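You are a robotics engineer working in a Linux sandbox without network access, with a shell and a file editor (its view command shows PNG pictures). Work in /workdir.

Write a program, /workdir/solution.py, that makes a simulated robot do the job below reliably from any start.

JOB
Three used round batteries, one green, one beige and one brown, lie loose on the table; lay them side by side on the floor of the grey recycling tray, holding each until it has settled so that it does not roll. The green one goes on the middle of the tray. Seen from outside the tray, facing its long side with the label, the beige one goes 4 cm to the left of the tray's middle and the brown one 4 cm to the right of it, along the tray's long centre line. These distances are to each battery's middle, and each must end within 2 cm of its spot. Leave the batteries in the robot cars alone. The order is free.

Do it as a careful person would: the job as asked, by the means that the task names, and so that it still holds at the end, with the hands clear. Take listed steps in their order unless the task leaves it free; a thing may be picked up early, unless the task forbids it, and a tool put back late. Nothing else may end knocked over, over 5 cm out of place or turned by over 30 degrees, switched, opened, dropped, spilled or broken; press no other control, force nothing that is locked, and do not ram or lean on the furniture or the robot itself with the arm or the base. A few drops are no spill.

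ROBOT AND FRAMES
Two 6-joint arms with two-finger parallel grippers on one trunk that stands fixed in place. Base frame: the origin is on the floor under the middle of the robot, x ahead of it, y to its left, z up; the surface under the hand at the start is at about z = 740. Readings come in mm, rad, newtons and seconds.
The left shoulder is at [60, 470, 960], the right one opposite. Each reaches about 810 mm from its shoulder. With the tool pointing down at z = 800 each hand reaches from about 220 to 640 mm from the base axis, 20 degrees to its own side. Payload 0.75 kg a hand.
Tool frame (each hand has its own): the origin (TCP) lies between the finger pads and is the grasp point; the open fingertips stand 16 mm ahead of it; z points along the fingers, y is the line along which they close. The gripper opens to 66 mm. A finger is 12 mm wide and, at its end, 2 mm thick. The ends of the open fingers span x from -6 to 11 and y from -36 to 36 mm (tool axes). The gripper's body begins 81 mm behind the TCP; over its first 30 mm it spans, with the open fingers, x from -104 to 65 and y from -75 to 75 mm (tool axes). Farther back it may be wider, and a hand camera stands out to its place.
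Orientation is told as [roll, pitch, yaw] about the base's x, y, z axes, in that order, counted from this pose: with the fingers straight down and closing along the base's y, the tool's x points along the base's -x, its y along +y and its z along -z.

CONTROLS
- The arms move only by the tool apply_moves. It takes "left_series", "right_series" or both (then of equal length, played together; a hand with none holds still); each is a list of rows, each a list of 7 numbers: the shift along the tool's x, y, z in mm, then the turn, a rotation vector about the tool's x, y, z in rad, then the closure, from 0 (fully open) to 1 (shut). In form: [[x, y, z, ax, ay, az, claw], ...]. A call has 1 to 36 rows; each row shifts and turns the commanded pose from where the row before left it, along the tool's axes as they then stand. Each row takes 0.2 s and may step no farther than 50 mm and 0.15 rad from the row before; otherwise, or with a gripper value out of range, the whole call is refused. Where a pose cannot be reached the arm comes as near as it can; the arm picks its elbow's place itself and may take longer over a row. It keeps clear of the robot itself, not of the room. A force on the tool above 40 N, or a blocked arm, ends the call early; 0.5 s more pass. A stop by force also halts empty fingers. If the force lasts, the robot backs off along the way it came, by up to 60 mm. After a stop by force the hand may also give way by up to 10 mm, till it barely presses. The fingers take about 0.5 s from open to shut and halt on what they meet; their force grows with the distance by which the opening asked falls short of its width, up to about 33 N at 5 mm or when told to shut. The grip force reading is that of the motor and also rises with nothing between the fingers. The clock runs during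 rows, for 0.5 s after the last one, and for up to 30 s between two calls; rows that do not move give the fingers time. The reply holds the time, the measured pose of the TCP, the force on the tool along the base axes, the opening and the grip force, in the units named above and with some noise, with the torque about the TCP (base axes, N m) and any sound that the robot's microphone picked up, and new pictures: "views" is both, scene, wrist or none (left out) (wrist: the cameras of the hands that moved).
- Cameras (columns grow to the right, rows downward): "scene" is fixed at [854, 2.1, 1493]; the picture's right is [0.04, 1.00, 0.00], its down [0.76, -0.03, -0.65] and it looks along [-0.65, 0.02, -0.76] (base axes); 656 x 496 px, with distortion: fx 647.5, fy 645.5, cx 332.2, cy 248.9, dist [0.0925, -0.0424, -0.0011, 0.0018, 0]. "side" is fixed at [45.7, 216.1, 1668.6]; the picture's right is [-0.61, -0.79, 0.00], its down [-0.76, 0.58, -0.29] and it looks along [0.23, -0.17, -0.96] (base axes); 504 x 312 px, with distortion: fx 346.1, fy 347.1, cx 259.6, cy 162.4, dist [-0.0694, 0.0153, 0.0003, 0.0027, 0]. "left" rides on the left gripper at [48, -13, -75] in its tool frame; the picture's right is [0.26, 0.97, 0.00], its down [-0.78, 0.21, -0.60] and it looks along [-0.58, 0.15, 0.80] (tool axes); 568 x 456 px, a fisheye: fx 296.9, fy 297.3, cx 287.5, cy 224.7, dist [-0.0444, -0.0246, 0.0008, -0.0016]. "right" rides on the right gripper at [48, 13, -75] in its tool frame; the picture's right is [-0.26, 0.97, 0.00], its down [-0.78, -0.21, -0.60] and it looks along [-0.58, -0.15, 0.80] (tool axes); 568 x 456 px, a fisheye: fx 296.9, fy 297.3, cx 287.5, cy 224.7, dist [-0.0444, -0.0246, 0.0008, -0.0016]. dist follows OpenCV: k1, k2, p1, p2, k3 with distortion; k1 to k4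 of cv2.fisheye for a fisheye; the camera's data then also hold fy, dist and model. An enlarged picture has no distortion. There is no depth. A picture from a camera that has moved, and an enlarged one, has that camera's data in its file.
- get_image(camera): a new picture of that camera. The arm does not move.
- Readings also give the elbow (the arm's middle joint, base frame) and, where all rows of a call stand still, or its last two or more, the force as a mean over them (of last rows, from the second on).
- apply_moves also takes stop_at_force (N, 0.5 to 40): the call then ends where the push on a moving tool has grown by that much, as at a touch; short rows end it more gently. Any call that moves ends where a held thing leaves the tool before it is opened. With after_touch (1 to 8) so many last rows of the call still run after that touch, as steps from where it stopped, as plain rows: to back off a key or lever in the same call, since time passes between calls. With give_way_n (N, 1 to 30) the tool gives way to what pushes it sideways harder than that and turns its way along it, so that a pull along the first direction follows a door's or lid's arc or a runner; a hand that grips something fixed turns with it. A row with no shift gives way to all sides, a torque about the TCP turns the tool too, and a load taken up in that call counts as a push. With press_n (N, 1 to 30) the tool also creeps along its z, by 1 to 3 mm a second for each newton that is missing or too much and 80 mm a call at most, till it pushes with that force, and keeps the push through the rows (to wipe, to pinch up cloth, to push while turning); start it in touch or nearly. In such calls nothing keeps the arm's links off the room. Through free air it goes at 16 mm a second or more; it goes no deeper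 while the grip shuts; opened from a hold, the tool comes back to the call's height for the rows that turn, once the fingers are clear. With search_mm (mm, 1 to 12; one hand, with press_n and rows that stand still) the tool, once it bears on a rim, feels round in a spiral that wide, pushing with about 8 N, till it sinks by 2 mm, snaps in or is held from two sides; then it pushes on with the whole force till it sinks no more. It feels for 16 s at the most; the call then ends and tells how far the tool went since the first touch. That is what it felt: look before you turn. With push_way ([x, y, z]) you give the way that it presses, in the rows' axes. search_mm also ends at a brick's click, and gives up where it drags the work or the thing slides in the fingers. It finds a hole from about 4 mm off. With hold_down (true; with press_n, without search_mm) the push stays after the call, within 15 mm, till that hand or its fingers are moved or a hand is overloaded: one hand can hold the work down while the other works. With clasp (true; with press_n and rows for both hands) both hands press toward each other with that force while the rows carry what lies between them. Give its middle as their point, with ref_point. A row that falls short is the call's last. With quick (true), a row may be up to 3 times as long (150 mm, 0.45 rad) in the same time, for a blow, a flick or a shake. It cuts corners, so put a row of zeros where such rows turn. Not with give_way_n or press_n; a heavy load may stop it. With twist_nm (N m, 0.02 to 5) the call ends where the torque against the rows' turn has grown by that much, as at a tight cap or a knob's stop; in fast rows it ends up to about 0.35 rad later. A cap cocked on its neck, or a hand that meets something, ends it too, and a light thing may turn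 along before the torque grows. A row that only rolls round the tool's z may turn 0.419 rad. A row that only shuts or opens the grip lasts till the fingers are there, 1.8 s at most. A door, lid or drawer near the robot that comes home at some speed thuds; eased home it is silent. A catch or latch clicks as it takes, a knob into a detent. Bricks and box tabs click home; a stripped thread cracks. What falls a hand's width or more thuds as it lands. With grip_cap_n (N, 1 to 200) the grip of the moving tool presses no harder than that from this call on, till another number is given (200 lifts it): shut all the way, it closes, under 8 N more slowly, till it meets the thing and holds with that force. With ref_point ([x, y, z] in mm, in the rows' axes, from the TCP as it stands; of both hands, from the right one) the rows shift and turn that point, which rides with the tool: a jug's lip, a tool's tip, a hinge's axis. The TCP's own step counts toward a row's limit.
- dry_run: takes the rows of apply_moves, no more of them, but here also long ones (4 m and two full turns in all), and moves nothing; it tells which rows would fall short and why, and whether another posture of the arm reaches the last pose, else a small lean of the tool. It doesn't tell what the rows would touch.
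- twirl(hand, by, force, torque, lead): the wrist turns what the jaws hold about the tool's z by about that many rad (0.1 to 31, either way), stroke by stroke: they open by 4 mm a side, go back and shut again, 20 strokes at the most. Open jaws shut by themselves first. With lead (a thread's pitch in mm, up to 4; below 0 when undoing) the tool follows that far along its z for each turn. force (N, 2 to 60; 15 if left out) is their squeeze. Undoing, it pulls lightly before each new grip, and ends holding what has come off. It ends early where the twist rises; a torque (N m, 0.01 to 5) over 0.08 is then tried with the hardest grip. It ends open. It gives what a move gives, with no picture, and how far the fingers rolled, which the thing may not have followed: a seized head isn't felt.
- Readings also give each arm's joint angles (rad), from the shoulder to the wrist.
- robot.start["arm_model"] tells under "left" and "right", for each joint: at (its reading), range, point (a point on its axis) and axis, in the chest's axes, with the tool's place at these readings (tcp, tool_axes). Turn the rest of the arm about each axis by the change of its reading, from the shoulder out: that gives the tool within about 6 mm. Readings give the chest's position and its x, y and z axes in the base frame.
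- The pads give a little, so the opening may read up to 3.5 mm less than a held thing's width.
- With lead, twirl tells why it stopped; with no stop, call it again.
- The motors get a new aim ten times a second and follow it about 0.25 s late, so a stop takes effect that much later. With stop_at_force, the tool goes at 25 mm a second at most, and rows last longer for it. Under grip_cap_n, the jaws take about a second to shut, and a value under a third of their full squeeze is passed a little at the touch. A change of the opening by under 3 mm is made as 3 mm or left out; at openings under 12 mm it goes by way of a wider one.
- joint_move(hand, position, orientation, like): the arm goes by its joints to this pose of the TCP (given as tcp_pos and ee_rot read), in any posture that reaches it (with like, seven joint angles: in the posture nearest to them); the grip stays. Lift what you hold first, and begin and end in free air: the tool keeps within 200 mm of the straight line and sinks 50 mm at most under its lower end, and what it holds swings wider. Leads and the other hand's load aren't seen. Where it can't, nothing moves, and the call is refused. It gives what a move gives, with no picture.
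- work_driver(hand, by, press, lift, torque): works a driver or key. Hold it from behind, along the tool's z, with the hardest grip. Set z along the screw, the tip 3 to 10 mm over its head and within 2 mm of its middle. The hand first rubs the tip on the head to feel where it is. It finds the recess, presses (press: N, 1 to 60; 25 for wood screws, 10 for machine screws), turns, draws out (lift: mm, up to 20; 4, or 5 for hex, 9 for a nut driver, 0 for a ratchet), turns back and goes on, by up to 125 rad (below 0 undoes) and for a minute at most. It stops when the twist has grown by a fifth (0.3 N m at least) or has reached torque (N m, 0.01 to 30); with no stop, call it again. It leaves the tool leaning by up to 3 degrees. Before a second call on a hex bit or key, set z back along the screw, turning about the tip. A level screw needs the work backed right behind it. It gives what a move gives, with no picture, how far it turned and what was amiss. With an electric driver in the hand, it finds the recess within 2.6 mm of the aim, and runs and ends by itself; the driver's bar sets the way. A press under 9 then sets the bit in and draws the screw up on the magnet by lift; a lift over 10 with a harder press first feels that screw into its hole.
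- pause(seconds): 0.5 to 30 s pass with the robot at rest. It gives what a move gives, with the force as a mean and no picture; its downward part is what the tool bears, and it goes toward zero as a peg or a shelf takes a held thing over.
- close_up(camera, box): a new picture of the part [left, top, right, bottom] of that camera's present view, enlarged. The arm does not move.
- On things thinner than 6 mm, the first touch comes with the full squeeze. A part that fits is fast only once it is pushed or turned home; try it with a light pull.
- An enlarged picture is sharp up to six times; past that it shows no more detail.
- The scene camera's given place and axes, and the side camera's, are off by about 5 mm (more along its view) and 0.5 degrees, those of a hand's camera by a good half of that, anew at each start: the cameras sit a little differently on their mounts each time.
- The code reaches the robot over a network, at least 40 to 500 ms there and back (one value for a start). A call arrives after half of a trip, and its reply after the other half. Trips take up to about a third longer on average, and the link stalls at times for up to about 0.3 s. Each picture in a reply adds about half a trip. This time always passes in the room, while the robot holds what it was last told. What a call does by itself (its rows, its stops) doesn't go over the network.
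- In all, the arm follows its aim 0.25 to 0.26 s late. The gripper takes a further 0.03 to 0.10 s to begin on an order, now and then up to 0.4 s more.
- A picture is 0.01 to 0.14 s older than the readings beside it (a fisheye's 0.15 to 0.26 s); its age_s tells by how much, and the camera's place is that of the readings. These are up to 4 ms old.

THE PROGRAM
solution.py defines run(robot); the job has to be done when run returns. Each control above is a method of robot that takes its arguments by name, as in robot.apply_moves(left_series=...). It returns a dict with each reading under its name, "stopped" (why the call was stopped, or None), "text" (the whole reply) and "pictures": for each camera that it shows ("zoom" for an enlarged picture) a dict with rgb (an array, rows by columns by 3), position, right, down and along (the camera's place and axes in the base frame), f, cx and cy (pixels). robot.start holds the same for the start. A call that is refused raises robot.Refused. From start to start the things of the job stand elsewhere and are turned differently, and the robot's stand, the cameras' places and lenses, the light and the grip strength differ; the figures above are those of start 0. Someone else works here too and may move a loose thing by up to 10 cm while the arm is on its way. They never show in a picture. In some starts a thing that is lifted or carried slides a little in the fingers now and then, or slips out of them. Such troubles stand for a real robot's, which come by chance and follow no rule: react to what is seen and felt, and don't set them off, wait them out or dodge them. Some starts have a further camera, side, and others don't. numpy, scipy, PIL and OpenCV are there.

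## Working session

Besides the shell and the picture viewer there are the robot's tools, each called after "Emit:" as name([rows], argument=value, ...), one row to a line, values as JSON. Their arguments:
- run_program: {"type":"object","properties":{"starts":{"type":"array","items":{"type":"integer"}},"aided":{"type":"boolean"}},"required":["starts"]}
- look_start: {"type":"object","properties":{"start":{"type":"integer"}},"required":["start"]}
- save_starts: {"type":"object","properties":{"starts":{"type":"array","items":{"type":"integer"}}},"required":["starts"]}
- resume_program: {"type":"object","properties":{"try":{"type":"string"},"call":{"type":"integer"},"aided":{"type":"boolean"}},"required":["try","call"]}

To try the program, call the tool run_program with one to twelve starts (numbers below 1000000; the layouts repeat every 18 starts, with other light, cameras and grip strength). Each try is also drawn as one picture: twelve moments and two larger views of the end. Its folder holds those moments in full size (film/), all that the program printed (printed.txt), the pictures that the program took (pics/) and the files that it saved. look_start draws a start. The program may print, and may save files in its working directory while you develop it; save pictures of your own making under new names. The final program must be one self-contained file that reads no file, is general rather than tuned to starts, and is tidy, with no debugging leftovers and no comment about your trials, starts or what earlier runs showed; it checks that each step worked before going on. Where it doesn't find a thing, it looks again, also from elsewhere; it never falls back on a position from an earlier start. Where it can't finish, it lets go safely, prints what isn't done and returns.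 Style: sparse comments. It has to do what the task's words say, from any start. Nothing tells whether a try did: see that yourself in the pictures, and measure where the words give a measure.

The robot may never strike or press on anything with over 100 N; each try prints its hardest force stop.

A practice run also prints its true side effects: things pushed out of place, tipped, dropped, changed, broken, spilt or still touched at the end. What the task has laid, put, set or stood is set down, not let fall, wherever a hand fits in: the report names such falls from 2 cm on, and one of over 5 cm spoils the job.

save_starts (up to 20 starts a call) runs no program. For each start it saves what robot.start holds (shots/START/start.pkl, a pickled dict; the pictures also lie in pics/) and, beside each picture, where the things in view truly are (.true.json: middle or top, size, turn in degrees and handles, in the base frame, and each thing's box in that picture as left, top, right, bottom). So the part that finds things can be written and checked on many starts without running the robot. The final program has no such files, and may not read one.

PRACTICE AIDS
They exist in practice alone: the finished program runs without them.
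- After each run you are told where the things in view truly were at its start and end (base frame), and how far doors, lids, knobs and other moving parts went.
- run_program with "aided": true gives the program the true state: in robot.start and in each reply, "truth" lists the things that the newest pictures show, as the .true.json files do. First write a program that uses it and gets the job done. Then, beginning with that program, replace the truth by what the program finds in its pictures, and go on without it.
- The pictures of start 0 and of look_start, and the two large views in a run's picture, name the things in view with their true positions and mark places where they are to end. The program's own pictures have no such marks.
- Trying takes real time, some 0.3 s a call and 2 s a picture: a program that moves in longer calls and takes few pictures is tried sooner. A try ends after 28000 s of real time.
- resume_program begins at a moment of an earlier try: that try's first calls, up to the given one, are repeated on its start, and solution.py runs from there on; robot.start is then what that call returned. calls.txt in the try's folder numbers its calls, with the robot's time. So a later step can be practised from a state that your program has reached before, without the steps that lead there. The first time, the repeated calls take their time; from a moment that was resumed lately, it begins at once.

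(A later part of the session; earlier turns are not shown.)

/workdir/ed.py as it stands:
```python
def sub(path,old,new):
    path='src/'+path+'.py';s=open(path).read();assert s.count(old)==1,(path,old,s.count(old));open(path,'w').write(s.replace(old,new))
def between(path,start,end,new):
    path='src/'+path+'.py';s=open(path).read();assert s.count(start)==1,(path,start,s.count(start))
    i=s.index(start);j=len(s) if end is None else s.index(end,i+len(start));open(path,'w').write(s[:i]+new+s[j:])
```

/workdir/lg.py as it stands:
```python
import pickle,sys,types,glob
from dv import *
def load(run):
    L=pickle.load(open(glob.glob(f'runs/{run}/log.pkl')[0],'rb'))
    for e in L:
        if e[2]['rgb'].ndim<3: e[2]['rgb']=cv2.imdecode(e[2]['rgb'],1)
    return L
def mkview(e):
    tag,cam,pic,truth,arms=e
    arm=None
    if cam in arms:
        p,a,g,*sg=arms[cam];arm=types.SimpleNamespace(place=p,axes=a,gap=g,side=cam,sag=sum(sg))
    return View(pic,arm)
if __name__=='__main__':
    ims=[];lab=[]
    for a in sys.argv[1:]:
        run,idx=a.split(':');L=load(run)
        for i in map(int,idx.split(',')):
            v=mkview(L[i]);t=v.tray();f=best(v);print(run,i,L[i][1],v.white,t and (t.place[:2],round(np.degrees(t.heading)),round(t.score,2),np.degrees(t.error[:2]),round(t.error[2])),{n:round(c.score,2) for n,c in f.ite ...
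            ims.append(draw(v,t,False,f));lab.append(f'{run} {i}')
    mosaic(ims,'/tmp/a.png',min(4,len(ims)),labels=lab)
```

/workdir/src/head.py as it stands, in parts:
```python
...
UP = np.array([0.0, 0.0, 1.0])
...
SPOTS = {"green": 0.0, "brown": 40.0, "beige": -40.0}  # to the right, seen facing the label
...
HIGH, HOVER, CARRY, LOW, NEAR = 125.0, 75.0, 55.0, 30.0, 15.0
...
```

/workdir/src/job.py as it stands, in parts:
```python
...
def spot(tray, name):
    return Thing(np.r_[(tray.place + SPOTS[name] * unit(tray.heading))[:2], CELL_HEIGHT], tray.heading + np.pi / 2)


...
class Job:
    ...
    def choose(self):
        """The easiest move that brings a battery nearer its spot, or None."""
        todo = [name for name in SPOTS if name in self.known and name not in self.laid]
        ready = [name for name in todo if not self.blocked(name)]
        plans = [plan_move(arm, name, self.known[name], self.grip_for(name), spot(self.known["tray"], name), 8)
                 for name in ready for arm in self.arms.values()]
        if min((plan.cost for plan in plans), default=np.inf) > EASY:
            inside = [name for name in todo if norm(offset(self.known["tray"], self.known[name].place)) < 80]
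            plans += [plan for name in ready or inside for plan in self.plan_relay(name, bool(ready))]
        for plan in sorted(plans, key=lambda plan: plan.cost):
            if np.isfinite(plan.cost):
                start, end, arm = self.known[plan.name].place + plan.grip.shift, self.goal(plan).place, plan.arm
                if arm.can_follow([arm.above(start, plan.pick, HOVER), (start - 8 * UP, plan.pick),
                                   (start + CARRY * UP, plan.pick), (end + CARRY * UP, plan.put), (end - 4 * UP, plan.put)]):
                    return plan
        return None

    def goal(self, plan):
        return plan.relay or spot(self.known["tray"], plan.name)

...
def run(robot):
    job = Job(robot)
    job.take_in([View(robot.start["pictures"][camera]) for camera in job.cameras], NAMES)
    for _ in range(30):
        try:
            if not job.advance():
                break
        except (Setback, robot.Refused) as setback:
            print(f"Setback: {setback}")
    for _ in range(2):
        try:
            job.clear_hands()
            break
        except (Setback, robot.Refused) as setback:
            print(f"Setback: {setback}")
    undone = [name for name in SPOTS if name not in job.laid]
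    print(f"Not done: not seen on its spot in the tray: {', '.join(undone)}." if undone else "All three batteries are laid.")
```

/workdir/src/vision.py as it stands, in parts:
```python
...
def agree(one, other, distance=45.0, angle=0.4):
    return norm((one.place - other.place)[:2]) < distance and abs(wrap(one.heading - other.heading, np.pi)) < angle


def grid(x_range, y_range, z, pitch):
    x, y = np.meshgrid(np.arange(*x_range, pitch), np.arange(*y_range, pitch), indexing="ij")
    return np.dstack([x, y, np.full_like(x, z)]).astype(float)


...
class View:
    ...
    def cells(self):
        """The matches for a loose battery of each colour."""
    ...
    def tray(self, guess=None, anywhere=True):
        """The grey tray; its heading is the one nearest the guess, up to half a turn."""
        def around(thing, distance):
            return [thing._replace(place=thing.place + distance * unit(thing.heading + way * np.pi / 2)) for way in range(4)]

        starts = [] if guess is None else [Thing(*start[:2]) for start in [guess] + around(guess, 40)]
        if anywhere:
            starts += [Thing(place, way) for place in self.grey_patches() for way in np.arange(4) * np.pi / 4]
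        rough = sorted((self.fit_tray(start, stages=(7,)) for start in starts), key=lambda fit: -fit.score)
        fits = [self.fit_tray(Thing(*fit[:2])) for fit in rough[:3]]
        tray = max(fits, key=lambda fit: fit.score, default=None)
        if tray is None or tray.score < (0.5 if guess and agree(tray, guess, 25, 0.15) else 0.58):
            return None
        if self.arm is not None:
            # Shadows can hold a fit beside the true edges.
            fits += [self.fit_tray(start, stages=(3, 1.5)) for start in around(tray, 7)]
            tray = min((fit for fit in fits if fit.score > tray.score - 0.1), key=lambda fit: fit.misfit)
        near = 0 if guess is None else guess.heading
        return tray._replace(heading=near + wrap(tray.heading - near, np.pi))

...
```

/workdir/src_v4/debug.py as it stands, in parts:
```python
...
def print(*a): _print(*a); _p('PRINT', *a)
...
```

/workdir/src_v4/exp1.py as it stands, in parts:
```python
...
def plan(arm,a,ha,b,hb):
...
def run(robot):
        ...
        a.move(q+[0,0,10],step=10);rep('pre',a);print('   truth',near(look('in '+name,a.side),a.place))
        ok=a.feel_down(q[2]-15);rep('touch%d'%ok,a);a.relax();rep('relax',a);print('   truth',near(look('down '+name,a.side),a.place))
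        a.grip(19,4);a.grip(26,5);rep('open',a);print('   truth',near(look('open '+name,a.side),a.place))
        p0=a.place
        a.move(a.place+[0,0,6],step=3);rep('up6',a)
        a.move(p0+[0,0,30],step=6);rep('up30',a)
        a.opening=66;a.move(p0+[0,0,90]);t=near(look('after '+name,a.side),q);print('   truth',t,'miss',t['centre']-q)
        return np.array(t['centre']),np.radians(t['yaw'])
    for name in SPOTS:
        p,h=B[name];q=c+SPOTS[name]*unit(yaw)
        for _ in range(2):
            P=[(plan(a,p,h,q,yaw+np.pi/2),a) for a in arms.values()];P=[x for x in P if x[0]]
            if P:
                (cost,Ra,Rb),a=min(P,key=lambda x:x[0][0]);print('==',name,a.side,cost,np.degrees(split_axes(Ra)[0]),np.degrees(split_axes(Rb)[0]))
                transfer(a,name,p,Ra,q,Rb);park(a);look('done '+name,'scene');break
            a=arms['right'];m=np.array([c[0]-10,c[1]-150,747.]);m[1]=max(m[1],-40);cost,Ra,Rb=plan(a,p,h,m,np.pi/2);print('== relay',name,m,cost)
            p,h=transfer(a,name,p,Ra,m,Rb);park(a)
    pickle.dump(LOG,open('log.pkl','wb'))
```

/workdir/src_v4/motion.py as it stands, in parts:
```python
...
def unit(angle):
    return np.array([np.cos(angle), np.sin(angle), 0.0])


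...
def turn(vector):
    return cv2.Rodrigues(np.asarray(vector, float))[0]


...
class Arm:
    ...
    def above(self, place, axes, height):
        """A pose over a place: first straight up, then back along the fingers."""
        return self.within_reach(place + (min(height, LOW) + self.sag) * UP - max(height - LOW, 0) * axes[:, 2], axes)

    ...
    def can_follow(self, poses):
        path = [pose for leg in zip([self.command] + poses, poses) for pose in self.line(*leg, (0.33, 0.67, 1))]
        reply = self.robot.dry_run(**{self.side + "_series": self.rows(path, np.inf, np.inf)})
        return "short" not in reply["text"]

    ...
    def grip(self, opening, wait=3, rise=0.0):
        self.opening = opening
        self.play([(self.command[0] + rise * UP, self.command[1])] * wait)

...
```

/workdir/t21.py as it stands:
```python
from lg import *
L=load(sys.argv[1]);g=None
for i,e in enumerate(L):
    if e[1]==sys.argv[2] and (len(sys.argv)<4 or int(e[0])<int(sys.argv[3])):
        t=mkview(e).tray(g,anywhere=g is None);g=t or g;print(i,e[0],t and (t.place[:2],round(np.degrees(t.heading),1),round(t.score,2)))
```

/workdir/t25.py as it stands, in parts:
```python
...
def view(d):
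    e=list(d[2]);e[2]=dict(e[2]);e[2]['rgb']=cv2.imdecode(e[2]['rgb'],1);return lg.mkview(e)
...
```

Emit:
run_program(starts=[133,135,138,15])

```text
start 133: the program ran to its end; ended at 275 s after 194 calls; force stops 0; side effects: none; picture: runs/025_start133/film.png
truly, at the start (base frame, mm): rechargeable battery middle [295.0, -203.0, 747.0], turned -90.0 degrees; grey recycling tray floor top [364.0, 59.0, 742.0], turned 173.0 degrees; alkaline battery middle [358.0, 251.0, 747.0], turned -90.0 degrees; alkaline battery middle [331.0, -63.0, 747.0], turned -90.0 degrees; marker pen middle [493.0, 260.0, 749.0], turned -70.0 degrees; grey recycling tray middle [364.0, 59.0, 751.0], turned 173.0 degrees; pliers middle [490.0, 80.0, 748.0], turned -98.0 degrees; empty tape core middle [498.0, -155.0, 749.0], turned -90.0 degrees; cross screwdriver middle [488.0, 430.0, 755.0], turned -78.0 degrees; insulating tape middle [553.0, -90.0, 749.0], turned -90.0 degrees; tester plunger middle [538.0, -223.0, 759.0], slid to -0.0 (shut 0.0, open 8.0); battery tester middle [538.0, -265.0, 753.0], turned -90.0 degrees; computer power plug middle [751.0, 312.0, 744.0], turned -54.0 degrees
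truly, at the end (base frame, mm): rechargeable battery middle [343.0, 61.0, 751.0], turned -99.0 degrees; grey recycling tray floor top [355.0, 59.0, 742.0], turned 172.0 degrees; alkaline battery middle [402.0, 54.0, 751.0], turned -99.0 degrees; alkaline battery middle [312.0, 64.0, 751.0], turned -98.0 degrees; cross screwdriver middle [488.0, 430.0, 755.0], turned -78.0 degrees; sponge middle [435.0, -640.0, 756.0]; blue battery tray middle [555.0, -450.0, 751.0], turned -90.0 degrees; marker pen middle [493.0, 260.0, 749.0], turned -70.0 degrees; battery tester middle [538.0, -265.0, 753.0], turned -90.0 degrees; tester plunger middle [538.0, -223.0, 759.0], slid to -0.0 (shut 0.0, open 8.0); kitchen scale middle [410.0, 740.0, 749.0], turned -90.0 degrees; empty tape core middle [498.0, -155.0, 749.0], turned -90.0 degrees; sprung charger contact middle [549.0, -687.0, 760.0], slid to -0.0 (shut 0.0, open 3.0); charger lid middle [574.0, -705.0, 772.0], turned to -0.0 degrees (shut 0.0, open 105.0); test wheel middle [705.0, -376.0, 790.0], turned to -0.0 degrees (shut 0.0, open 360.0); battery charger middle [570.0, -705.0, 754.0], turned -90.0 degrees
truly, parts that move: tester plunger slides from 0 (shut) to 8 (open) mm: -0 at the start, -0 to -0 on the way, -0 at the end; kitchen scale tare button slides from 0 (shut) to 2 (open) mm: -0 at the start, -0 to -0 on the way, -0 at the end; charger lid turns from 0 (shut) to 105 (open) degrees: -0 at the start, -0 to -0 on the way, -0 at the end; test wheel turns from 0 (shut) to 360 (open) degrees: -0 at the start, -0 to -0 on the way, -0 at the end; sprung charger contact slides from 0 (shut) to 3 (open) mm: -0 at the start, -0 to -0 on the way, -0 at the end
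Setback: the left arm was stopped: stopped in row 8 (left hand): the held thing left the tool; the commanded pose is now the measured one
All three batteries are laid.

start 135: the program ran to its end; ended at 544 s after 344 calls; force stops 0; side effects: none; picture: runs/025_start135/film.png
truly, at the start (base frame, mm): rechargeable battery middle [439.0, -106.0, 747.0], turned -90.0 degrees; grey recycling tray floor top [349.0, 135.0, 742.0], turned 104.0 degrees; alkaline battery middle [286.0, 272.0, 747.0], turned -90.0 degrees; alkaline battery middle [361.0, -154.0, 747.0], turned -90.0 degrees; marker pen middle [478.0, 310.0, 749.0], turned -70.0 degrees; grey recycling tray middle [349.0, 135.0, 751.0], turned 104.0 degrees; empty tape core middle [483.0, -105.0, 749.0], turned -90.0 degrees; pliers middle [475.0, 130.0, 748.0], turned -98.0 degrees; cross screwdriver middle [473.0, 480.0, 755.0], turned -78.0 degrees; insulating tape middle [538.0, -40.0, 749.0], turned -90.0 degrees; tester plunger middle [523.0, -173.0, 759.0], slid to -0.0 (shut 0.0, open 8.0); battery tester middle [523.0, -215.0, 753.0], turned -90.0 degrees; computer power plug middle [751.0, 362.0, 744.0], turned -54.0 degrees; distance sensor middle [793.0, 201.0, 792.0], turned -92.0 degrees; jumper wire middle [821.0, 376.0, 810.0]; jumper wire middle [829.0, 173.0, 827.0]
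truly, at the end (base frame, mm): rechargeable battery middle [350.0, 135.0, 751.0], turned 15.0 degrees; grey recycling tray floor top [350.0, 134.0, 742.0], turned 104.0 degrees; alkaline battery middle [358.0, 101.0, 751.0], turned 15.0 degrees; alkaline battery middle [341.0, 177.0, 751.0], turned 15.0 degrees; cross screwdriver middle [473.0, 480.0, 755.0], turned -78.0 degrees; sponge middle [435.0, -590.0, 756.0]; marker pen middle [478.0, 310.0, 749.0], turned -70.0 degrees; blue battery tray middle [555.0, -400.0, 751.0], turned -90.0 degrees; battery tester middle [523.0, -215.0, 753.0], turned -90.0 degrees; grey recycling tray middle [350.0, 134.0, 751.0], turned 104.0 degrees; sprung charger contact middle [549.0, -637.0, 760.0], slid to -0.0 (shut 0.0, open 3.0); kitchen scale tare button middle [324.0, 735.0, 759.0], slid to -0.0 (shut 0.0, open 2.0); tester plunger middle [523.0, -173.0, 759.0], slid to -0.0 (shut 0.0, open 8.0); pliers middle [475.0, 130.0, 748.0], turned -98.0 degrees; charger lid middle [574.0, -655.0, 772.0], turned to -0.0 degrees (shut 0.0, open 105.0); battery charger middle [570.0, -655.0, 754.0], turned -90.0 degrees
truly, parts that move: tester plunger slides from 0 (shut) to 8 (open) mm: -0 at the start, -0 to -0 on the way, -0 at the end; kitchen scale tare button slides from 0 (shut) to 2 (open) mm: -0 at the start, -0 to -0 on the way, -0 at the end; charger lid turns from 0 (shut) to 105 (open) degrees: -0 at the start, -0 to -0 on the way, -0 at the end; test wheel turns from 0 (shut) to 360 (open) degrees: -0 at the start, -0 to -0 on the way, -0 at the end; drive wheel turns from 0 (shut) to 360 (open) degrees: -0 at the start, -0 to -0 on the way, -0 at the end; sprung charger contact slides from 0 (shut) to 3 (open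) mm: -0 at the start, -0 to -0 on the way, -0 at the end
Setback: the left arm was stopped: stopped in row 6 (left hand): the held thing left the tool; the commanded pose is now the measured one
Setback: the right arm was stopped: stopped in row 6 (right hand): the held thing left the tool; the commanded pose is now the measured one
Setback: the fingers did not come down on both sides of the green battery
All three batteries are laid.

start 138: the program ran to its end; ended at 265 s after 182 calls; force stops 0; side effects: none; picture: runs/025_start138/film.png
truly, at the start (base frame, mm): rechargeable battery middle [363.0, -131.0, 747.0], turned -90.0 degrees; grey recycling tray floor top [326.0, 72.0, 742.0], turned -6.0 degrees; alkaline battery middle [411.0, 192.0, 747.0], turned -90.0 degrees; alkaline battery middle [361.0, -213.0, 747.0], turned -90.0 degrees; empty tape core middle [477.0, -155.0, 749.0], turned -90.0 degrees; tester plunger middle [517.0, -223.0, 759.0], slid to -0.0 (shut 0.0, open 8.0); insulating tape middle [532.0, -90.0, 749.0], turned -90.0 degrees; battery tester middle [517.0, -265.0, 753.0], turned -90.0 degrees; marker pen middle [472.0, 260.0, 749.0], turned -70.0 degrees; grey recycling tray middle [326.0, 72.0, 751.0], turned -6.0 degrees; pliers middle [469.0, 80.0, 748.0], turned -98.0 degrees; cross screwdriver middle [467.0, 430.0, 755.0], turned -78.0 degrees; blue battery tray middle [555.0, -450.0, 751.0], turned -90.0 degrees; test wheel middle [705.0, -376.0, 790.0], turned to -0.0 degrees (shut 0.0, open 360.0); drive wheel middle [781.0, -139.0, 773.0], turned to -0.0 degrees (shut 0.0, open 360.0); motor test rig middle [725.0, -350.0, 770.0], turned -90.0 degrees
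truly, at the end (base frame, mm): rechargeable battery middle [319.0, 75.0, 751.0], turned -95.0 degrees; grey recycling tray floor top [326.0, 72.0, 742.0], turned -6.0 degrees; alkaline battery middle [286.0, 83.0, 751.0], turned -98.0 degrees; alkaline battery middle [367.0, 76.0, 751.0], turned -97.0 degrees; cross screwdriver middle [467.0, 430.0, 755.0], turned -78.0 degrees; sponge middle [435.0, -640.0, 756.0]; blue battery tray middle [555.0, -450.0, 751.0], turned -90.0 degrees; marker pen middle [472.0, 260.0, 749.0], turned -70.0 degrees; battery tester middle [517.0, -265.0, 753.0], turned -90.0 degrees; kitchen scale tare button middle [324.0, 685.0, 759.0], slid to -0.0 (shut 0.0, open 2.0); tester plunger middle [517.0, -223.0, 759.0], slid to -0.0 (shut 0.0, open 8.0); empty tape core middle [477.0, -155.0, 749.0], turned -90.0 degrees; sprung charger contact middle [549.0, -687.0, 760.0], slid to -0.0 (shut 0.0, open 3.0); kitchen scale middle [410.0, 740.0, 749.0], turned -90.0 degrees; charger lid middle [574.0, -705.0, 772.0], turned to -0.0 degrees (shut 0.0, open 105.0); battery charger middle [570.0, -705.0, 754.0], turned -90.0 degrees
truly, parts that move: tester plunger slides from 0 (shut) to 8 (open) mm: -0 at the start, -0 to -0 on the way, -0 at the end; test wheel turns from 0 (shut) to 360 (open) degrees: -0 at the start, -0 to -0 on the way, -0 at the end; drive wheel turns from 0 (shut) to 360 (open) degrees: -0 at the start, -0 to -0 on the way, -0 at the end; kitchen scale tare button slides from 0 (shut) to 2 (open) mm: -0 at the start, -0 to -0 on the way, -0 at the end; charger lid turns from 0 (shut) to 105 (open) degrees: -0 at the start, -0 to -0 on the way, -0 at the end; sprung charger contact slides from 0 (shut) to 3 (open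) mm: -0 at the start, -0 to -0 on the way, -0 at the end
All three batteries are laid.

start 15: the program ran to its end; ended at 281 s after 196 calls; force stops 0; side effects: none; picture: runs/025_start15/film.png
truly, at the start (base frame, mm): rechargeable battery middle [343.0, -57.0, 747.0], turned -90.0 degrees; grey recycling tray floor top [308.0, 139.0, 742.0], turned -163.0 degrees; alkaline battery middle [361.0, 387.0, 747.0], turned -90.0 degrees; alkaline battery middle [386.0, -36.0, 747.0], turned -90.0 degrees; grey recycling tray middle [308.0, 139.0, 751.0], turned -163.0 degrees; empty tape core middle [484.0, -105.0, 749.0], turned -90.0 degrees; marker pen middle [479.0, 310.0, 749.0], turned -70.0 degrees; insulating tape middle [539.0, -40.0, 749.0], turned -90.0 degrees; tester plunger middle [524.0, -173.0, 759.0], slid to -0.0 (shut 0.0, open 8.0); pliers middle [476.0, 130.0, 748.0], turned -98.0 degrees; cross screwdriver middle [474.0, 480.0, 755.0], turned -77.0 degrees; battery tester middle [524.0, -215.0, 753.0], turned -90.0 degrees
truly, at the end (base frame, mm): rechargeable battery middle [303.0, 140.0, 751.0], turned -73.0 degrees; grey recycling tray floor top [309.0, 138.0, 742.0], turned -163.0 degrees; alkaline battery middle [342.0, 152.0, 751.0], turned -73.0 degrees; alkaline battery middle [263.0, 127.0, 751.0], turned -74.0 degrees; cross screwdriver middle [474.0, 480.0, 755.0], turned -77.0 degrees; sponge middle [435.0, -590.0, 756.0]; marker pen middle [479.0, 310.0, 749.0], turned -70.0 degrees; blue battery tray middle [555.0, -400.0, 751.0], turned -90.0 degrees; battery tester middle [524.0, -215.0, 753.0], turned -90.0 degrees; grey recycling tray middle [309.0, 138.0, 751.0], turned -163.0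 degrees; sprung charger contact middle [549.0, -637.0, 760.0], slid to -0.0 (shut 0.0, open 3.0); tester plunger middle [524.0, -173.0, 759.0], slid to -0.0 (shut 0.0, open 8.0); pliers middle [476.0, 130.0, 748.0], turned -98.0 degrees; charger lid middle [574.0, -655.0, 772.0], turned to -0.0 degrees (shut 0.0, open 105.0); battery charger middle [570.0, -655.0, 754.0], turned -90.0 degrees; empty tape core middle [484.0, -105.0, 749.0], turned -90.0 degrees
truly, parts that move: tester plunger slides from 0 (shut) to 8 (open) mm: -0 at the start, -0 to -0 on the way, -0 at the end; kitchen scale tare button slides from 0 (shut) to 2 (open) mm: -0 at the start, -0 to -0 on the way, -0 at the end; charger lid turns from 0 (shut) to 105 (open) degrees: -0 at the start, -0 to -0 on the way, -0 at the end; drive wheel turns from 0 (shut) to 360 (open) degrees: -0 at the start, -0 to -0 on the way, -0 at the end; sprung charger contact slides from 0 (shut) to 3 (open) mm: -0 at the start, -0 to -0 on the way, -0 at the end
All three batteries are laid.
```

```bash
cd /workdir && export OMP_NUM_THREADS=1 OPENBLAS_NUM_THREADS=1; cat runs/025_start133/debug.txt | cut -c1-250; python t21.py 025_start133 scene
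```

```text
[11] survey {'tray': '[360.   56.7] -7d s0.87', 'green': '[ 303.2 -195.5] 87d s0.89', 'brown': '[328.5 -63.3] 90d s0.85', 'beige': '[366.7 252. ] 92d s0.88'} set()
[11] vote None 0.00 [[0.0, 0.0], [0.0, 0.0]] [370.7  62.8] -7d s0.87
[11] vote None 0.00 [[0.0, 0.0], [0.0, 0.0]] [360.   57.1] -7d s0.89
[25] vote left -1.00 [[0.43, 22.35], [0.0, 0.0]] [364.   56.5] -7d s0.91
[25] PLAN ('beige', 'left', 0.0, 0, array([ 0., -0.]), -88, array([ 0., -0.]), -97, None, 0.0, array([0., 0.]), 34, 0.0)
[30]   #3 at [366.7 252.9 825.1] err [-0.1  0.9  1.1] gap 66 sag 0.0 {'beige': '[362.  246.9] 90d s0.98 off[ 6.  -4.6]'} 
[30]   #4 at [366.7 252.9 825.1] err [-0.1  0.9  1.1] gap 66 sag 0.0 {'beige': '[362. 247.] 90d s0.97 off[ 6.  -4.6]'} 
[34]   #5 at [361.8 247.1 778.4] err [-0.2  0.1 -0.6] gap 34 sag 0.0 {'beige': '[360.  246.5] 90d s0.98 off[ 0.6 -1.9]'} 
[34]   #6 at [361.8 247.1 778.4] err [-0.2  0.1 -0.6] gap 34 sag 0.0 {'beige': '[359.9 246.6] 90d s0.98 off[ 0.5 -1.9]'} 
[34]   GRIP 0.0 [0. 0.] 34 0.0 room 123.7
[48]   touch [358.6 247.  747.8] gap 33.6 10 63.0/6 60.7/6 58.5/6 56.9/8 56.8/12
[52]   eased [359.3 246.6 748.7] 3 57.0/3 57.2/-1 57.7/-2
[52]   #7 at [359.3 246.6 748.7] err [0. 0. 0.] gap 34 sag -0.4 {'beige': '[359.4 245.7] 89d s0.87 off[0.9 0.1]'} 
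[54]   shut [359.8 246.3 749.2] gap 13.0
[56]   TEXT stopped in row 8 (left hand): the held thing left the tool; the commanded pose is now the measured one
[56] PRINT Setback: the left arm was stopped: stopped in row 8 (left hand): the held thing left the tool; the commanded pose is now the measured one
[61] survey {'tray': '[360.   56.7] 173d s0.87', 'green': '[ 303.2 -195.5] 87d s0.89', 'brown': '[328.5 -63.3] 90d s0.85', 'beige': '[349.4 269.4] 100d s0.82'} set()
[61] PLAN ('beige', 'left', 0.0, 0, array([ 0., -0.]), -80, array([ 0., -0.]), -97, None, 0.0, array([0., 0.]), 34, 0.0)
[67]   #10 at [351.2 267.7 824.6] err [ 1.8 -1.6  0.6] gap 66 sag 0.0 {'beige': '[344.5 264.7] 97d s0.92 off[ 2.2 -7. ]'} 
[67]   #11 at [351.2 267.7 824.6] err [ 1.8 -1.6  0.6] gap 66 sag 0.0 {'beige': '[344.5 264.8] 97d s0.92 off[ 2.1 -6.9]'} 
[71]   #12 at [345.2 265.  778.9] err [ 0.7  0.2 -0.1] gap 34 sag 0.0 {'beige': '[342.2 263.9] 97d s0.94 off[ 0.8 -3.1]'} 
[71]   #13 at [345.2 265.  778.9] err [ 0.7  0.2 -0.1] gap 34 sag 0.0 {'beige': '[342.2 263.6] 97d s0.95 off[ 1.  -3.1]'} 
[74]   #14 at [341.8 262.9 778.4] err [-0.4 -0.8 -0.6] gap 34 sag 0.0 {'beige': '[342.2 263.9] 97d s0.94 off[-0.9  0.6]'} 
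[74]   #15 at [341.8 262.9 778.4] err [-0.4 -0.8 -0.6] gap 34 sag 0.0 {'beige': '[342.3 263.7] 97d s0.94 off[-0.8  0.6]'} 
[74]   GRIP 0.0 [0. 0.] 34 0.0 room 136.0
[88]   touch [342.  265.5 747.7] gap 32.8 10 62.9/6 60.1/6 58.2/6 57.0/9 56.7/17
[91]   eased [342.1 265.4 748.4] 3 56.9/5 57.1/0 57.4/-3
[91]   #16 at [342.1 265.4 748.4] err [0. 0. 0.] gap 34 sag -0.7 {'beige': '[341.6 262.7] 96d s0.94 off[ 2.7 -0.7]'} 
[94]   shut [342.9 265.1 748.9] gap 13.0
[100]   #17 tray [367.6  51.7] 173d s0.84 [ 0.6 -1.   2.2]
[103]   #18 tray [367.   52.3] 173d s0.86 [ 1.  -0.7  3. ]
[115]   touch [405.3  50.6 753.2] gap 13.0 7 67.6/5 66.0/5 63.5/5 62.3/6 62.2/8
[120]   eased [405.1  50.7 754.1] 3 62.4/0 62.5/-2 63.1/-2
[129]   #19 tray [367.1  51.9] 172d s0.82 [1.3 0.1 1.6]
[129]   #19 at [408.2  49.6 835.3] err [ 1.2 -0.1 -3. ] gap 66 sag -0.7 {'beige': '[410.   46.9] 82d s0.91 off[2.5 2.2]'} {'beige'}
[129]   #20 tray [367.4  52.4] 172d s0.82 [ 1.5 -0.   1.8]
[129]   #20 at [408.2  49.6 835.3] err [ 1.2 -0.1 -3. ] gap 66 sag -0.7 {'beige': '[410.2  47.2] 83d s0.91 off[2.2 2.4]'} {'beige'}
[138] survey {'tray': '[367.4  52.4] 172d s0.82', 'green': '[ 303.2 -195.5] 87d s0.89', 'brown': '[328.5 -63.3] 90d s0.85', 'beige': '[410.2  47.2] 83d s0.91'} {'beige'}
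[138] PLAN ('brown', 'right', 1.2, -12, array([12. , -0.1]), 90, array([11.9, -1.6]), 82, None, 0.0, array([0., 0.]), 34, 0.0)
[145]   #23 at [326.8 -70.3 820.8] err [-1.6  2.3 -2.2] gap 66 sag 0.0 {'brown': '[327.2 -58. ] 84d s0.97 off[-12.3  -0.8]'} {'beige'}
[145]   #24 at [326.8 -70.3 820.8] err [-1.6  2.3 -2.2] gap 66 sag 0.0 {'brown': '[327.3 -57.6] 84d s0.95 off[-12.7  -0.8]'} {'beige'}
[149]   #25 at [325.8 -55.6 777.3] err [-1.5  2.  -1.7] gap 34 sag 0.0 {'brown': '[331.4 -62.7] 83d s0.96 off[6.4 6.3]'} {'beige'}
[149]   #26 at [325.8 -55.6 777.3] err [-1.5  2.  -1.7] gap 34 sag 0.0 {'brown': '[331.3 -62.6] 83d s0.97 off[6.4 6.3]'} {'beige'}
[152]   #27 at [329.7 -63.4 775. ] err [-1.7 -0.8 -4. ] gap 34 sag 0.0 {'brown': '[332.5 -61.7] 84d s0.95 off[-2.   2.6]'} {'beige'}
[152]   #28 at [329.7 -63.4 775. ] err [-1.7 -0.8 -4. ] gap 34 sag 0.0 {'brown': '[332.4 -61.7] 84d s0.95 off[-2.   2.6]'} {'beige'}
[155]   #29 at [332.9 -59.3 780.2] err [0.4 2.3 1.2] gap 34 sag 0.0 {'brown': '[331.6 -61.4] 84d s0.95 off[ 2.2 -1.1]'} {'beige'}
[155]   #30 at [332.9 -59.3 780.2] err [0.4 2.3 1.2] gap 34 sag 0.0 {'brown': '[331.5 -61.1] 84d s0.93 off[ 1.9 -1.2]'} {'beige'}
[155]   GRIP 0.0 [0. 0.] 34 0.0 room 54.6
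[164]   touch [327.7 -62.8 754.7] gap 34.0 5 68.1/5 67.2/5 64.9/5 63.5/8 63.5/12
[166]   eased [327.3 -62.1 755.7] 2 63.9/1 64.5/-0
[166]   #31 at [327.3 -62.1 755.7] err [0. 0. 0.] gap 34 sag 5.3 {'brown': '[333.1 -67. ] 82d s0.76 off[4.1 6.4]'} {'beige'}
[168]   shut [327.3 -61.6 755.9] gap 13.0
[173]   #32 tray [360.5  57.9] 169d s0.65 [-1.5 -3.5  4.2]
[176]   #33 tray [357.   53.7] 171d s0.66 [-3.1 -2.6  2.7]
[187]   touch [314.8  64.5 759.7] gap 13.0 6 73.4/5 70.2/4 69.3/5 69.1/7 68.5/9
[190]   eased [314.1  65.1 760.3] 1 69.1/1
[199]   #34 tray [353.1  60. ] 167d s0.77 [ 0.  -4.4  2. ]
[199]   #34 at [315.9  51.6 839.7] err [-0.1 -0.7 -3.4] gap 66 sag 5.3 {'brown': '[311.1  68.8] 79d s0.95 off[-16.   -7.9]', 'beige': '[402.8  51.9] 77d s0.88 off[-19.7  84.6]'} {'brown', 'beige'}
[199]   #35 tray [352.2  60.1] 167d s0.77 [ 0.2 -4.3  2.1]
[199]   #35 at [315.9  51.6 839.7] err [-0.1 -0.7 -3.4] gap 66 sag 5.3 {'brown': '[310.7  68.8] 79d s0.96 off[-15.9  -8.3]', 'beige': '[401.9  52.1] 77d s0.86 off[-20.   83.6]'} {'brown', 'beige'}
[209] survey {'tray': '[352.2  60.1] 167d s0.77', 'green': '[ 303.2 -195.5] 87d s0.89', 'beige': '[401.9  52.1] 77d s0.86', 'brown': '[310.7  68.8] 79d s0.96'} {'brown', 'beige'}
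[209] PLAN ('green', 'right', 2.0, -15, array([15. , -0.8]), 87, array([14.6, -3.4]), 77, None, 0.0, array([0., 0.]), 34, 0.0)
[215]   #38 at [ 302.2 -203.4  823.8] err [-0.3  3.7  1.3] gap 66 sag 0.0 {'green': '[ 294.1 -195.3] 83d s0.87 off[-7.2 -9. ]'} {'brown', 'beige'}
[215]   #39 at [ 302.2 -203.4  823.8] err [-0.3  3.7  1.3] gap 66 sag 0.0 {'green': '[ 294.  -195.2] 83d s0.87 off[-7.3 -9.1]'} {'brown', 'beige'}
[219]   #40 at [ 292.  -194.8  777. ] err [-2.   0.3 -2. ] gap 34 sag 0.0 {'green': '[ 298.7 -202.3] 82d s0.90 off[6.4 7.7]'} {'brown', 'beige'}
[219]   #41 at [ 292.  -194.8  777. ] err [-2.   0.3 -2. ] gap 34 sag 0.0 {'green': '[ 298.7 -202.3] 81d s0.90 off[6.3 7.8]'} {'brown', 'beige'}
[222]   #42 at [ 296.6 -201.8  776.3] err [-2.1  0.4 -2.7] gap 34 sag 0.0 {'green': '[ 299.7 -201.7] 81d s0.89 off[-0.6  3.1]'} {'brown', 'beige'}
[222]   #43 at [ 296.6 -201.8  776.3] err [-2.1  0.4 -2.7] gap 34 sag 0.0 {'green': '[ 299.7 -201.7] 81d s0.89 off[-0.6  3.1]'} {'brown', 'beige'}
[225]   #44 at [ 299.3 -199.5  778.5] err [-0.4  2.2 -0.5] gap 34 sag 0.0 {'green': '[ 299.2 -201. ] 82d s0.90 off[1.5 0.1]'} {'brown', 'beige'}
[225]   #45 at [ 299.3 -199.5  778.5] err [-0.4  2.2 -0.5] gap 34 sag 0.0 {'green': '[ 299.2 -201.1] 82d s0.90 off[1.5 0.1]'} {'brown', 'beige'}
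[225]   GRIP 0.0 [0. 0.] 34 0.0 room 202.3
[234]   touch [ 297.3 -201.   753.6] gap 34.2 6 68.5/6 66.3/6 64.3/6 62.8/6 62.3/11
[235]   eased [ 297.2 -200.2  754.2] 1 62.9/1
[235]   #46 at [ 297.2 -200.2  754.2] err [0. 0. 0.] gap 34 sag 3.7 {'green': '[ 300.8 -206.1] 81d s0.81 off[5.2 4.5]'} {'brown', 'beige'}
[237]   shut [ 297.2 -198.4  754.8] gap 13.0
[244]   #47 tray [352.7  55.7] 169d s0.70 [-2.7 -2.6 -0.1]
[254]   touch [351.6  62.1 760. ] gap 13.0 6 68.5/6 68.6/5 68.5/7 68.5/9 68.7/11
[256]   eased [351.1  63.  761.6] 1 70.3/1
[266]   #48 tray [352.4  63.4] 167d s0.73 [ 0.1 -4.4 -1.1]
[266]   #48 at [349.6  47.4 837.9] err [-1.1  0.  -2.7] gap 66 sag 3.7 {'green': '[342.4  66.4] 77d s0.78 off[-16.8 -11.4]', 'brown': '[310.4  71.8] 80d s0.89 off[-17.  -42.9]', 'beige': '[402.9  55.2] 77d s0.91 off[-19.8  50.1]'} {'green', 'brown', 
[266]   #49 tray [352.5  63.4] 167d s0.73 [ 0.2 -4.3 -0.9]
[266]   #49 at [349.6  47.4 837.9] err [-1.1  0.  -2.7] gap 66 sag 3.7 {'green': '[342.4  66.5] 77d s0.78 off[-16.9 -11.4]', 'brown': '[310.4  71.8] 80d s0.89 off[-17.  -42.9]', 'beige': '[402.9  54.9] 76d s0.97 off[-19.9  50. ]'} {'green', 'brown', 
[275] survey {'tray': '[352.5  63.4] 167d s0.73', 'beige': '[402.9  54.9] 76d s0.97', 'brown': '[310.4  71.8] 80d s0.89', 'green': '[342.4  66.5] 77d s0.78'} {'green', 'brown', 'beige'}
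[275] PRINT All three batteries are laid.
0 11 (array([370.7,  62.8]), np.float64(-6.9), np.float64(0.87))
8 61 (array([370.7,  62.8]), np.float64(-6.9), np.float64(0.87))
21 138 (array([370.9,  62.5]), np.float64(-7.0), np.float64(0.82))
36 209 (array([364.1,  61.7]), np.float64(-7.8), np.float64(0.8))
50 275 (array([360.8,  62.7]), np.float64(-7.8), np.float64(0.75))
```

```bash
cd /workdir && cat sm.py; python sm.py runs/025_start135 | cut -c1-250
```

```text
import sys,re
f=sys.argv[1];L=open(f+'/debug.txt').read().split('\n')
if any('STAGED' in l for l in L): L=L[[i for i,l in enumerate(L) if 'STAGED' in l][0]:]
lo,hi=(map(float,sys.argv[2:4])) if len(sys.argv)>2 else (0,1e9)
for i,l in enumerate(L):
    if not l or not lo<=float(l[1:l.index(']')])<=hi: continue
    if any(k in l for k in('PLAN','PRINT','FORGET','SEARCH','CANNOT','GRIP','shut')) or (' at [' in l and 'err [0. 0. 0.]' in l):
        l=re.sub(r'array\((.*?)\)',r'\1',l).replace('err [0. 0. 0.] ','').replace("'",'');print(re.sub(r' +',' ',l)[:165])
[27] PLAN (beige, left, 0.1, 0, [ 0., -0.], -89, [ 0., -0.], 14, None, 0.0, [0., 0.], 34, 0.0)
[37] GRIP 0.0 [0. 0.] 34 0.0 room 73.3
[56] #7 at [292.4 273.6 747.6] gap 34 sag -1.5 {beige: [290.6 267.2] 91d s0.78 off[ 6.4 -1.9]} 
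[58] shut [292.8 273.1 747.8] gap 12.8
[60] PRINT Setback: the left arm was stopped: stopped in row 6 (left hand): the held thing left the tool; the commanded pose is now the measured one
[66] PLAN (beige, left, 0.1, 0, [ 0., -0.], -90, [ 0., -0.], 14, None, 0.0, [0., 0.], 34, 0.0)
[77] GRIP 0.0 [0. 0.] 34 0.0 room 74.0
[96] #14 at [303.2 277.9 747.4] gap 34 sag -1.7 {beige: [302.9 271. ] 89d s0.65 off[ 7. -0.1]} 
[98] shut [303.9 277.8 747.5] gap 12.9
[156] PLAN (brown, right, 4.9, 0, [ 0., -0.], 88, [ 0., -0.], 90, [294. -24.] 90d s1.00, 0.0, [0., 0.], 34, 0.0)
[168] GRIP 0.0 [0. 0.] 34 0.0 room 46.2
[189] #26 at [ 360.7 -160.5 748.5] gap 34 sag -0.9 {brown: [ 363.9 -157.2] 90d s0.72 off[-3.3 3.2]} {beige}
[191] shut [ 362. -159.2 748.9] gap 12.9
[232] PLAN (brown, left, 0.1, -3, [-3., -0.], -90, [ 0.9, -2.9], 18, None, 0.0, [0., 0.], 34, 0.0)
[244] GRIP 0.0 [0. 0.] 34 0.0 room 49.3
[266] #35 at [292.3 -16.8 746. ] gap 34 sag -3.2 {brown: [293.2 -20.4] 94d s0.77 off[3.6 0.6]} {beige}
[268] shut [292.6 -17.3 746.5] gap 12.9
[319] PLAN (green, right, 5.0, 0, [ 0., -0.], 88, [ 0., -0.], 120, [318. -12.] 120d s1.00, 0.0, [0., 0.], 34, 0.0)
[332] GRIP 0.0 [0. 0.] 34 0.0 room 172.4
[351] #45 at [ 442. -107.7 748. ] gap 34 sag -1.1 {green: [ 442.5 -108.2] 90d s0.73 off[0.5 0.5]} {beige, brown}
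[353] shut [ 442.2 -107.6 748.4] gap 12.9
[356] PRINT Setback: the right arm was stopped: stopped in row 6 (right hand): the held thing left the tool; the commanded pose is now the measured one
[362] PLAN (green, right, 5.0, 0, [ 0., -0.], 91, [ 0., -0.], 90, [318. -24.] 90d s1.00, 0.0, [0., 0.], 34, 0.0)
[375] GRIP 0.0 [0. 0.] 34 0.0 room 175.3
[384] #52 at [ 458.1 -105.6 768.6] gap 34 sag 19.3 {green: [ 451. -117.2] 93d s0.39 off[11.2 -7.7]} {beige, brown}
[384] PRINT Setback: the fingers did not come down on both sides of the green battery
[391] PLAN (green, right, 11.0, 0, [ 0., -0.], 3, [ 0., -0.], 90, [318. -24.] 90d s1.00, 1.57, [0., 0.], 63, 6.0)
[403] GRIP 1.57 [0. 0.] 63 6.0 room 153.3
[421] #59 at [ 448.3 -113.8 748.8] gap 63 sag -0.6 {green: [ 451.3 -113.5] 95d s0.68 off[-0.1 3. ]} {beige, brown}
[423] shut [ 449.2 -113. 748.7] gap 49.0
[470] PLAN (green, left, 0.5, -3, [-2.9, -3.1], 1, [ 0.9, -2.9], 17, None, 0.0, [0., 0.], 34, 0.0)
[482] GRIP 0.0 [0. 0.] 34 0.0 room 38.7
[495] #68 at [313.3 -22.6 747. ] gap 34 sag -2.3 {green: [313.7 -20.4] -176d s0.87 off[0.5 2.2]} {beige, brown}
[497] shut [313.4 -23. 746.7] gap 12.9
[543] PRINT All three batteries are laid.
```

```bash
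cd /workdir && export OMP_NUM_THREADS=1 OPENBLAS_NUM_THREADS=1; awk -F'[][]' '$2>=360 && $2<=392' runs/025_start135/debug.txt | cut -c1-220; python lg.py 025_start135:50,51,52,45
```

```text
[362] survey {'tray': '[351.8 135.3] 107d s0.81', 'beige': '[362.5 101.6] -163d s0.84', 'brown': '[340.6 178.5] -162d s0.96', 'green': '[ 451.6 -113.6] 91d s0.85'} {'beige', 'brown'}
[362] PLAN ('green', 'right', 5.0, 0, array([ 0., -0.]), 91, array([ 0., -0.]), 90, '[318. -24.] 90d s1.00', 0.0, array([0., 0.]), 34, 0.0)
[371]   #48 at [ 452.2 -114.9  822.1] err [ 0.6 -1.3 -1.9] gap 66 sag 0.0 {'green': '[ 452.6 -110.5] 92d s0.86 off[-4.4  0.6]'} {'beige', 'brown'}
[371]   #49 at [ 452.2 -114.9  822.1] err [ 0.6 -1.3 -1.9] gap 66 sag 0.0 {'green': '[ 452.7 -110.7] 93d s0.87 off[-4.1  0.7]'} {'beige', 'brown'}
[375]   #50 at [ 451.3 -112.7  773.4] err [-1.3 -1.9 -5.6] gap 34 sag 0.0 {'green': '[ 452.5 -108.5] 93d s0.90 off[-4.1  1.4]'} {'beige', 'brown'}
[375]   #51 at [ 451.3 -112.7  773.4] err [-1.3 -1.9 -5.6] gap 34 sag 0.0 {'green': '[ 452.4 -108.7] 93d s0.90 off[-4.   1.3]'} {'beige', 'brown'}
[375]   GRIP 0.0 [0. 0.] 34 0.0 room 175.3
[383]   touch [ 457.  -106.6  765.6] gap 33.5 4 74.9/8 74.8/9 74.7/11 74.6/14
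[384]   eased [ 458.1 -105.6  768.6] 1 77.6/1
[384]   #52 at [ 458.1 -105.6  768.6] err [0. 0. 0.] gap 34 sag 19.3 {'green': '[ 451.  -117.2] 93d s0.39 off[11.2 -7.7]'} {'beige', 'brown'}
[384] PRINT Setback: the fingers did not come down on both sides of the green battery
[391] survey {'tray': '[351.8 135.3] 107d s0.81', 'beige': '[362.5 101.6] -163d s0.84', 'brown': '[340.6 178.5] -162d s0.96', 'green': '[ 452.4 -108.7] 93d s0.90'} {'beige', 'brown'}
[391] PLAN ('green', 'right', 11.0, 0, array([ 0., -0.]), 3, array([ 0., -0.]), 90, '[318. -24.] 90d s1.00', 1.57, array([0., 0.]), 63, 6.0)
025_start135 50 right [198.8 188.5 177.5] None {'green': np.float64(0.9)}
025_start135 51 right [189.2 179.3 168.8] None {'green': np.float64(0.9)}
025_start135 52 right [182.3 172.8 162.5] None {'green': np.float64(0.39)}
025_start135 45 right [204.6 194.  182.6] None {'green': np.float64(0.73)}
```

View /tmp/a.png

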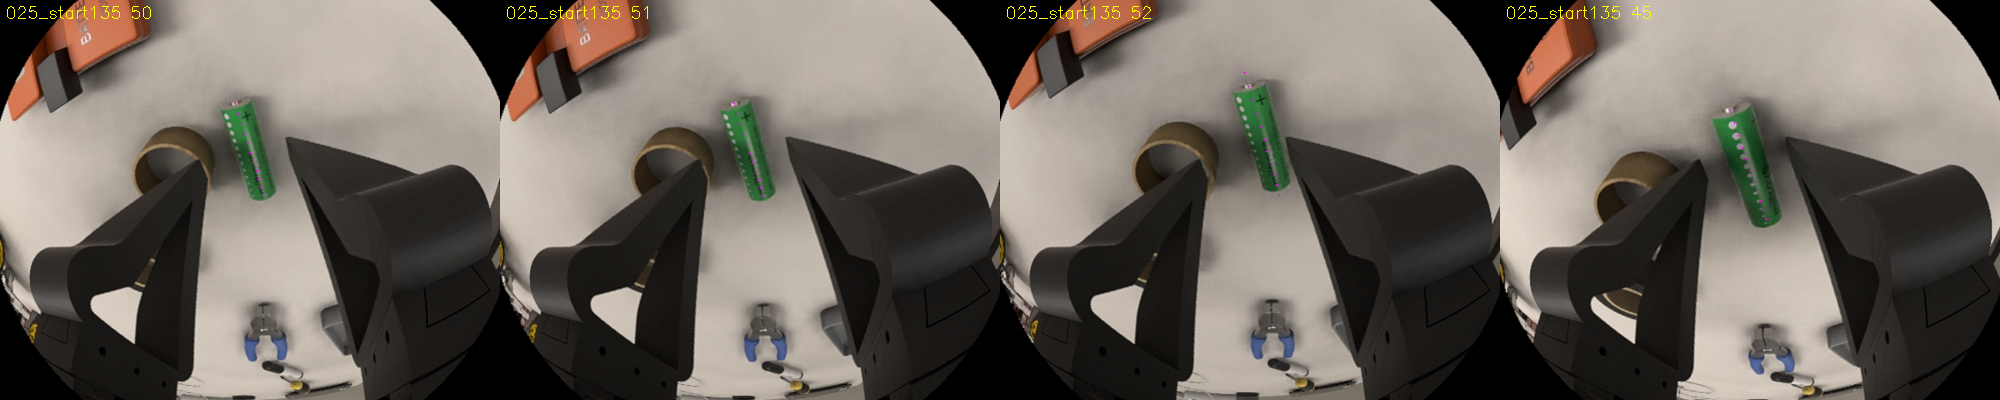

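```bash
cd /workdir && sh build.sh final && awk 'length>120{print FILENAME":"FNR": "length": "$0}' src/head.py src/motion.py src/vision.py src/job.py; wc solution.py; python -m pyflakes solution.py; python -m pycodestyle --max-line-length=120 solution.py 2>&1 | head
```

```text
src/motion.py:50: 121:         self.zero, self.points, self.pins = (np.array(model[key], float)[self.JOINTS] for key in ("at", "point", "axis"))
src/vision.py:151: 125:             return [thing._replace(place=thing.place + distance * unit(thing.heading + way * np.pi / 2)) for way in range(4)]
src/vision.py:207: 127:         doubt = np.r_[[0.001, 0.001, 2] if self.arm is None else [0.05, 0.05, 4], 0.3, [0.03 if self.arm is None else 0.1] * 2]
src/vision.py:233: 127:                 step = np.linalg.solve(weighted @ slopes.T + np.diag(prior), weighted @ miss + prior * np.r_[0, 0, 0, fit[3:]])
src/job.py:61: 122:             seen = [view.tray(old) for view in views] if name == "tray" else sum((view.cells[name] for view in views), [])
src/job.py:176: 124:         points = place + np.array([[x, y, 0] for x in (-7, 7) for y in np.linspace(-half, half, 15)]) @ turn(UP * heading).T
src/job.py:240: 125:                                    (start + CARRY * UP, plan.pick), (end + CARRY * UP, plan.put), (end - 4 * UP, plan.put)]):
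src/job.py:314: 129:         self.stale[name] = [other for view in self.overview for other in view.cells[name] if not agree(other, cell, angle=np.pi)]
src/job.py:423: 125:     print(f"Not done: not seen on its spot in the tray: {', '.join(undone)}." if undone else "All three batteries are laid.")
  992  6235 51331 solution.py
python3.13: No module named pycodestyle
python3.13: No module named pyflakes
```

```bash
cd /workdir && python - <<'EOF'
from ed import *
sub('motion','''        self.zero, self.points, self.pins = (np.array(model[key], float)[self.JOINTS] for key in ("at", "point", "axis"))
        self.points += chest
        self.pins /= norm(self.pins, axis=1, keepdims=True)
''','''        self.zero, points, pins = (np.array(model[key], float)[self.JOINTS] for key in ("at", "point", "axis"))
        self.points, self.pins = chest + points, pins / norm(pins, axis=1, keepdims=True)
''')
sub('vision','''        def around(thing, distance):
            return [thing._replace(place=thing.place + distance * unit(thing.heading + way * np.pi / 2)) for way in range(4)]

''','')
sub('vision','''def grid(x_range''','''def beside(thing, distance):
    return [thing._replace(place=thing.place + distance * unit(thing.heading + way * np.pi / 2)) for way in range(4)]


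def grid(x_range''')
sub('vision','around(guess, 40)','beside(guess, 40)')
sub('vision','around(tray, 7)','beside(tray, 7)')
sub('vision','''        doubt = np.r_[[0.001, 0.001, 2] if self.arm is None else [0.05, 0.05, 4], 0.3, [0.03 if self.arm is None else 0.1] * 2]
''','''        lean, lift, slope = (0.001, 2, 0.03) if self.arm is None else (0.05, 4, 0.1)
        doubt = np.array([lean, lean, lift, 0.3, slope, slope])
''')
sub('vision','''                step = np.linalg.solve(weighted @ slopes.T + np.diag(prior), weighted @ miss + prior * np.r_[0, 0, 0, fit[3:]])
''','''                pull = weighted @ miss + prior * np.r_[0, 0, 0, fit[3:]]
                step = np.linalg.solve(weighted @ slopes.T + np.diag(prior), pull)
''')
sub('job','''            seen = [view.tray(old) for view in views] if name == "tray" else sum((view.cells[name] for view in views), [])
''','''            seen = [thing for view in views for thing in ([view.tray(old)] if name == "tray" else view.cells[name])]
''')
sub('job','''        points = place + np.array([[x, y, 0] for x in (-7, 7) for y in np.linspace(-half, half, 15)]) @ turn(UP * heading).T
''','''        points = place + [turn(UP * heading) @ [x, y, 0] for x in (-7, 7) for y in np.linspace(-half, half, 15)]
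''')
between('job','''        for plan in sorted(plans, key=lambda plan: plan.cost):''','''    def goal(self''','''        return next((plan for plan in sorted(plans, key=lambda plan: plan.cost) if self.feasible(plan)), None)

    def feasible(self, plan):
        start, end = self.known[plan.name].place + plan.grip.shift, self.goal(plan).place
        path = [plan.arm.above(start, plan.pick, HOVER), (start - 8 * UP, plan.pick), (start + CARRY * UP, plan.pick),
                (end + CARRY * UP, plan.put), (end - 4 * UP, plan.put)]
        return np.isfinite(plan.cost) and plan.arm.can_follow(path)

''')
sub('job','''        self.stale[name] = [other for view in self.overview for other in view.cells[name] if not agree(other, cell, angle=np.pi)]
''','''        self.stale[name] = [other for view in self.overview for other in view.cells[name]
                            if not agree(other, cell, angle=np.pi)]
''')
sub('job','''    undone = [name for name in SPOTS if name not in job.laid]
    print(f"Not done: not seen on its spot in the tray: {', '.join(undone)}." if undone else "All three batteries are laid.")''','''    for name in SPOTS:
        print(f"The {name} battery lies on its spot." if name in job.laid else f"Not done: the {name} battery.")''')
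EOF
tail -c 300 src/job.py | od -c | tail -3; sh build.sh;  awk 'length>120{print FILENAME":"FNR": "length": "$0}' src/head.py src/motion.py src/vision.py src/job.py
```

```text
0000420   d   o   n   e   :       t   h   e       {   n   a   m   e   }
0000440       b   a   t   t   e   r   y   .   "   )  \n
0000454
```

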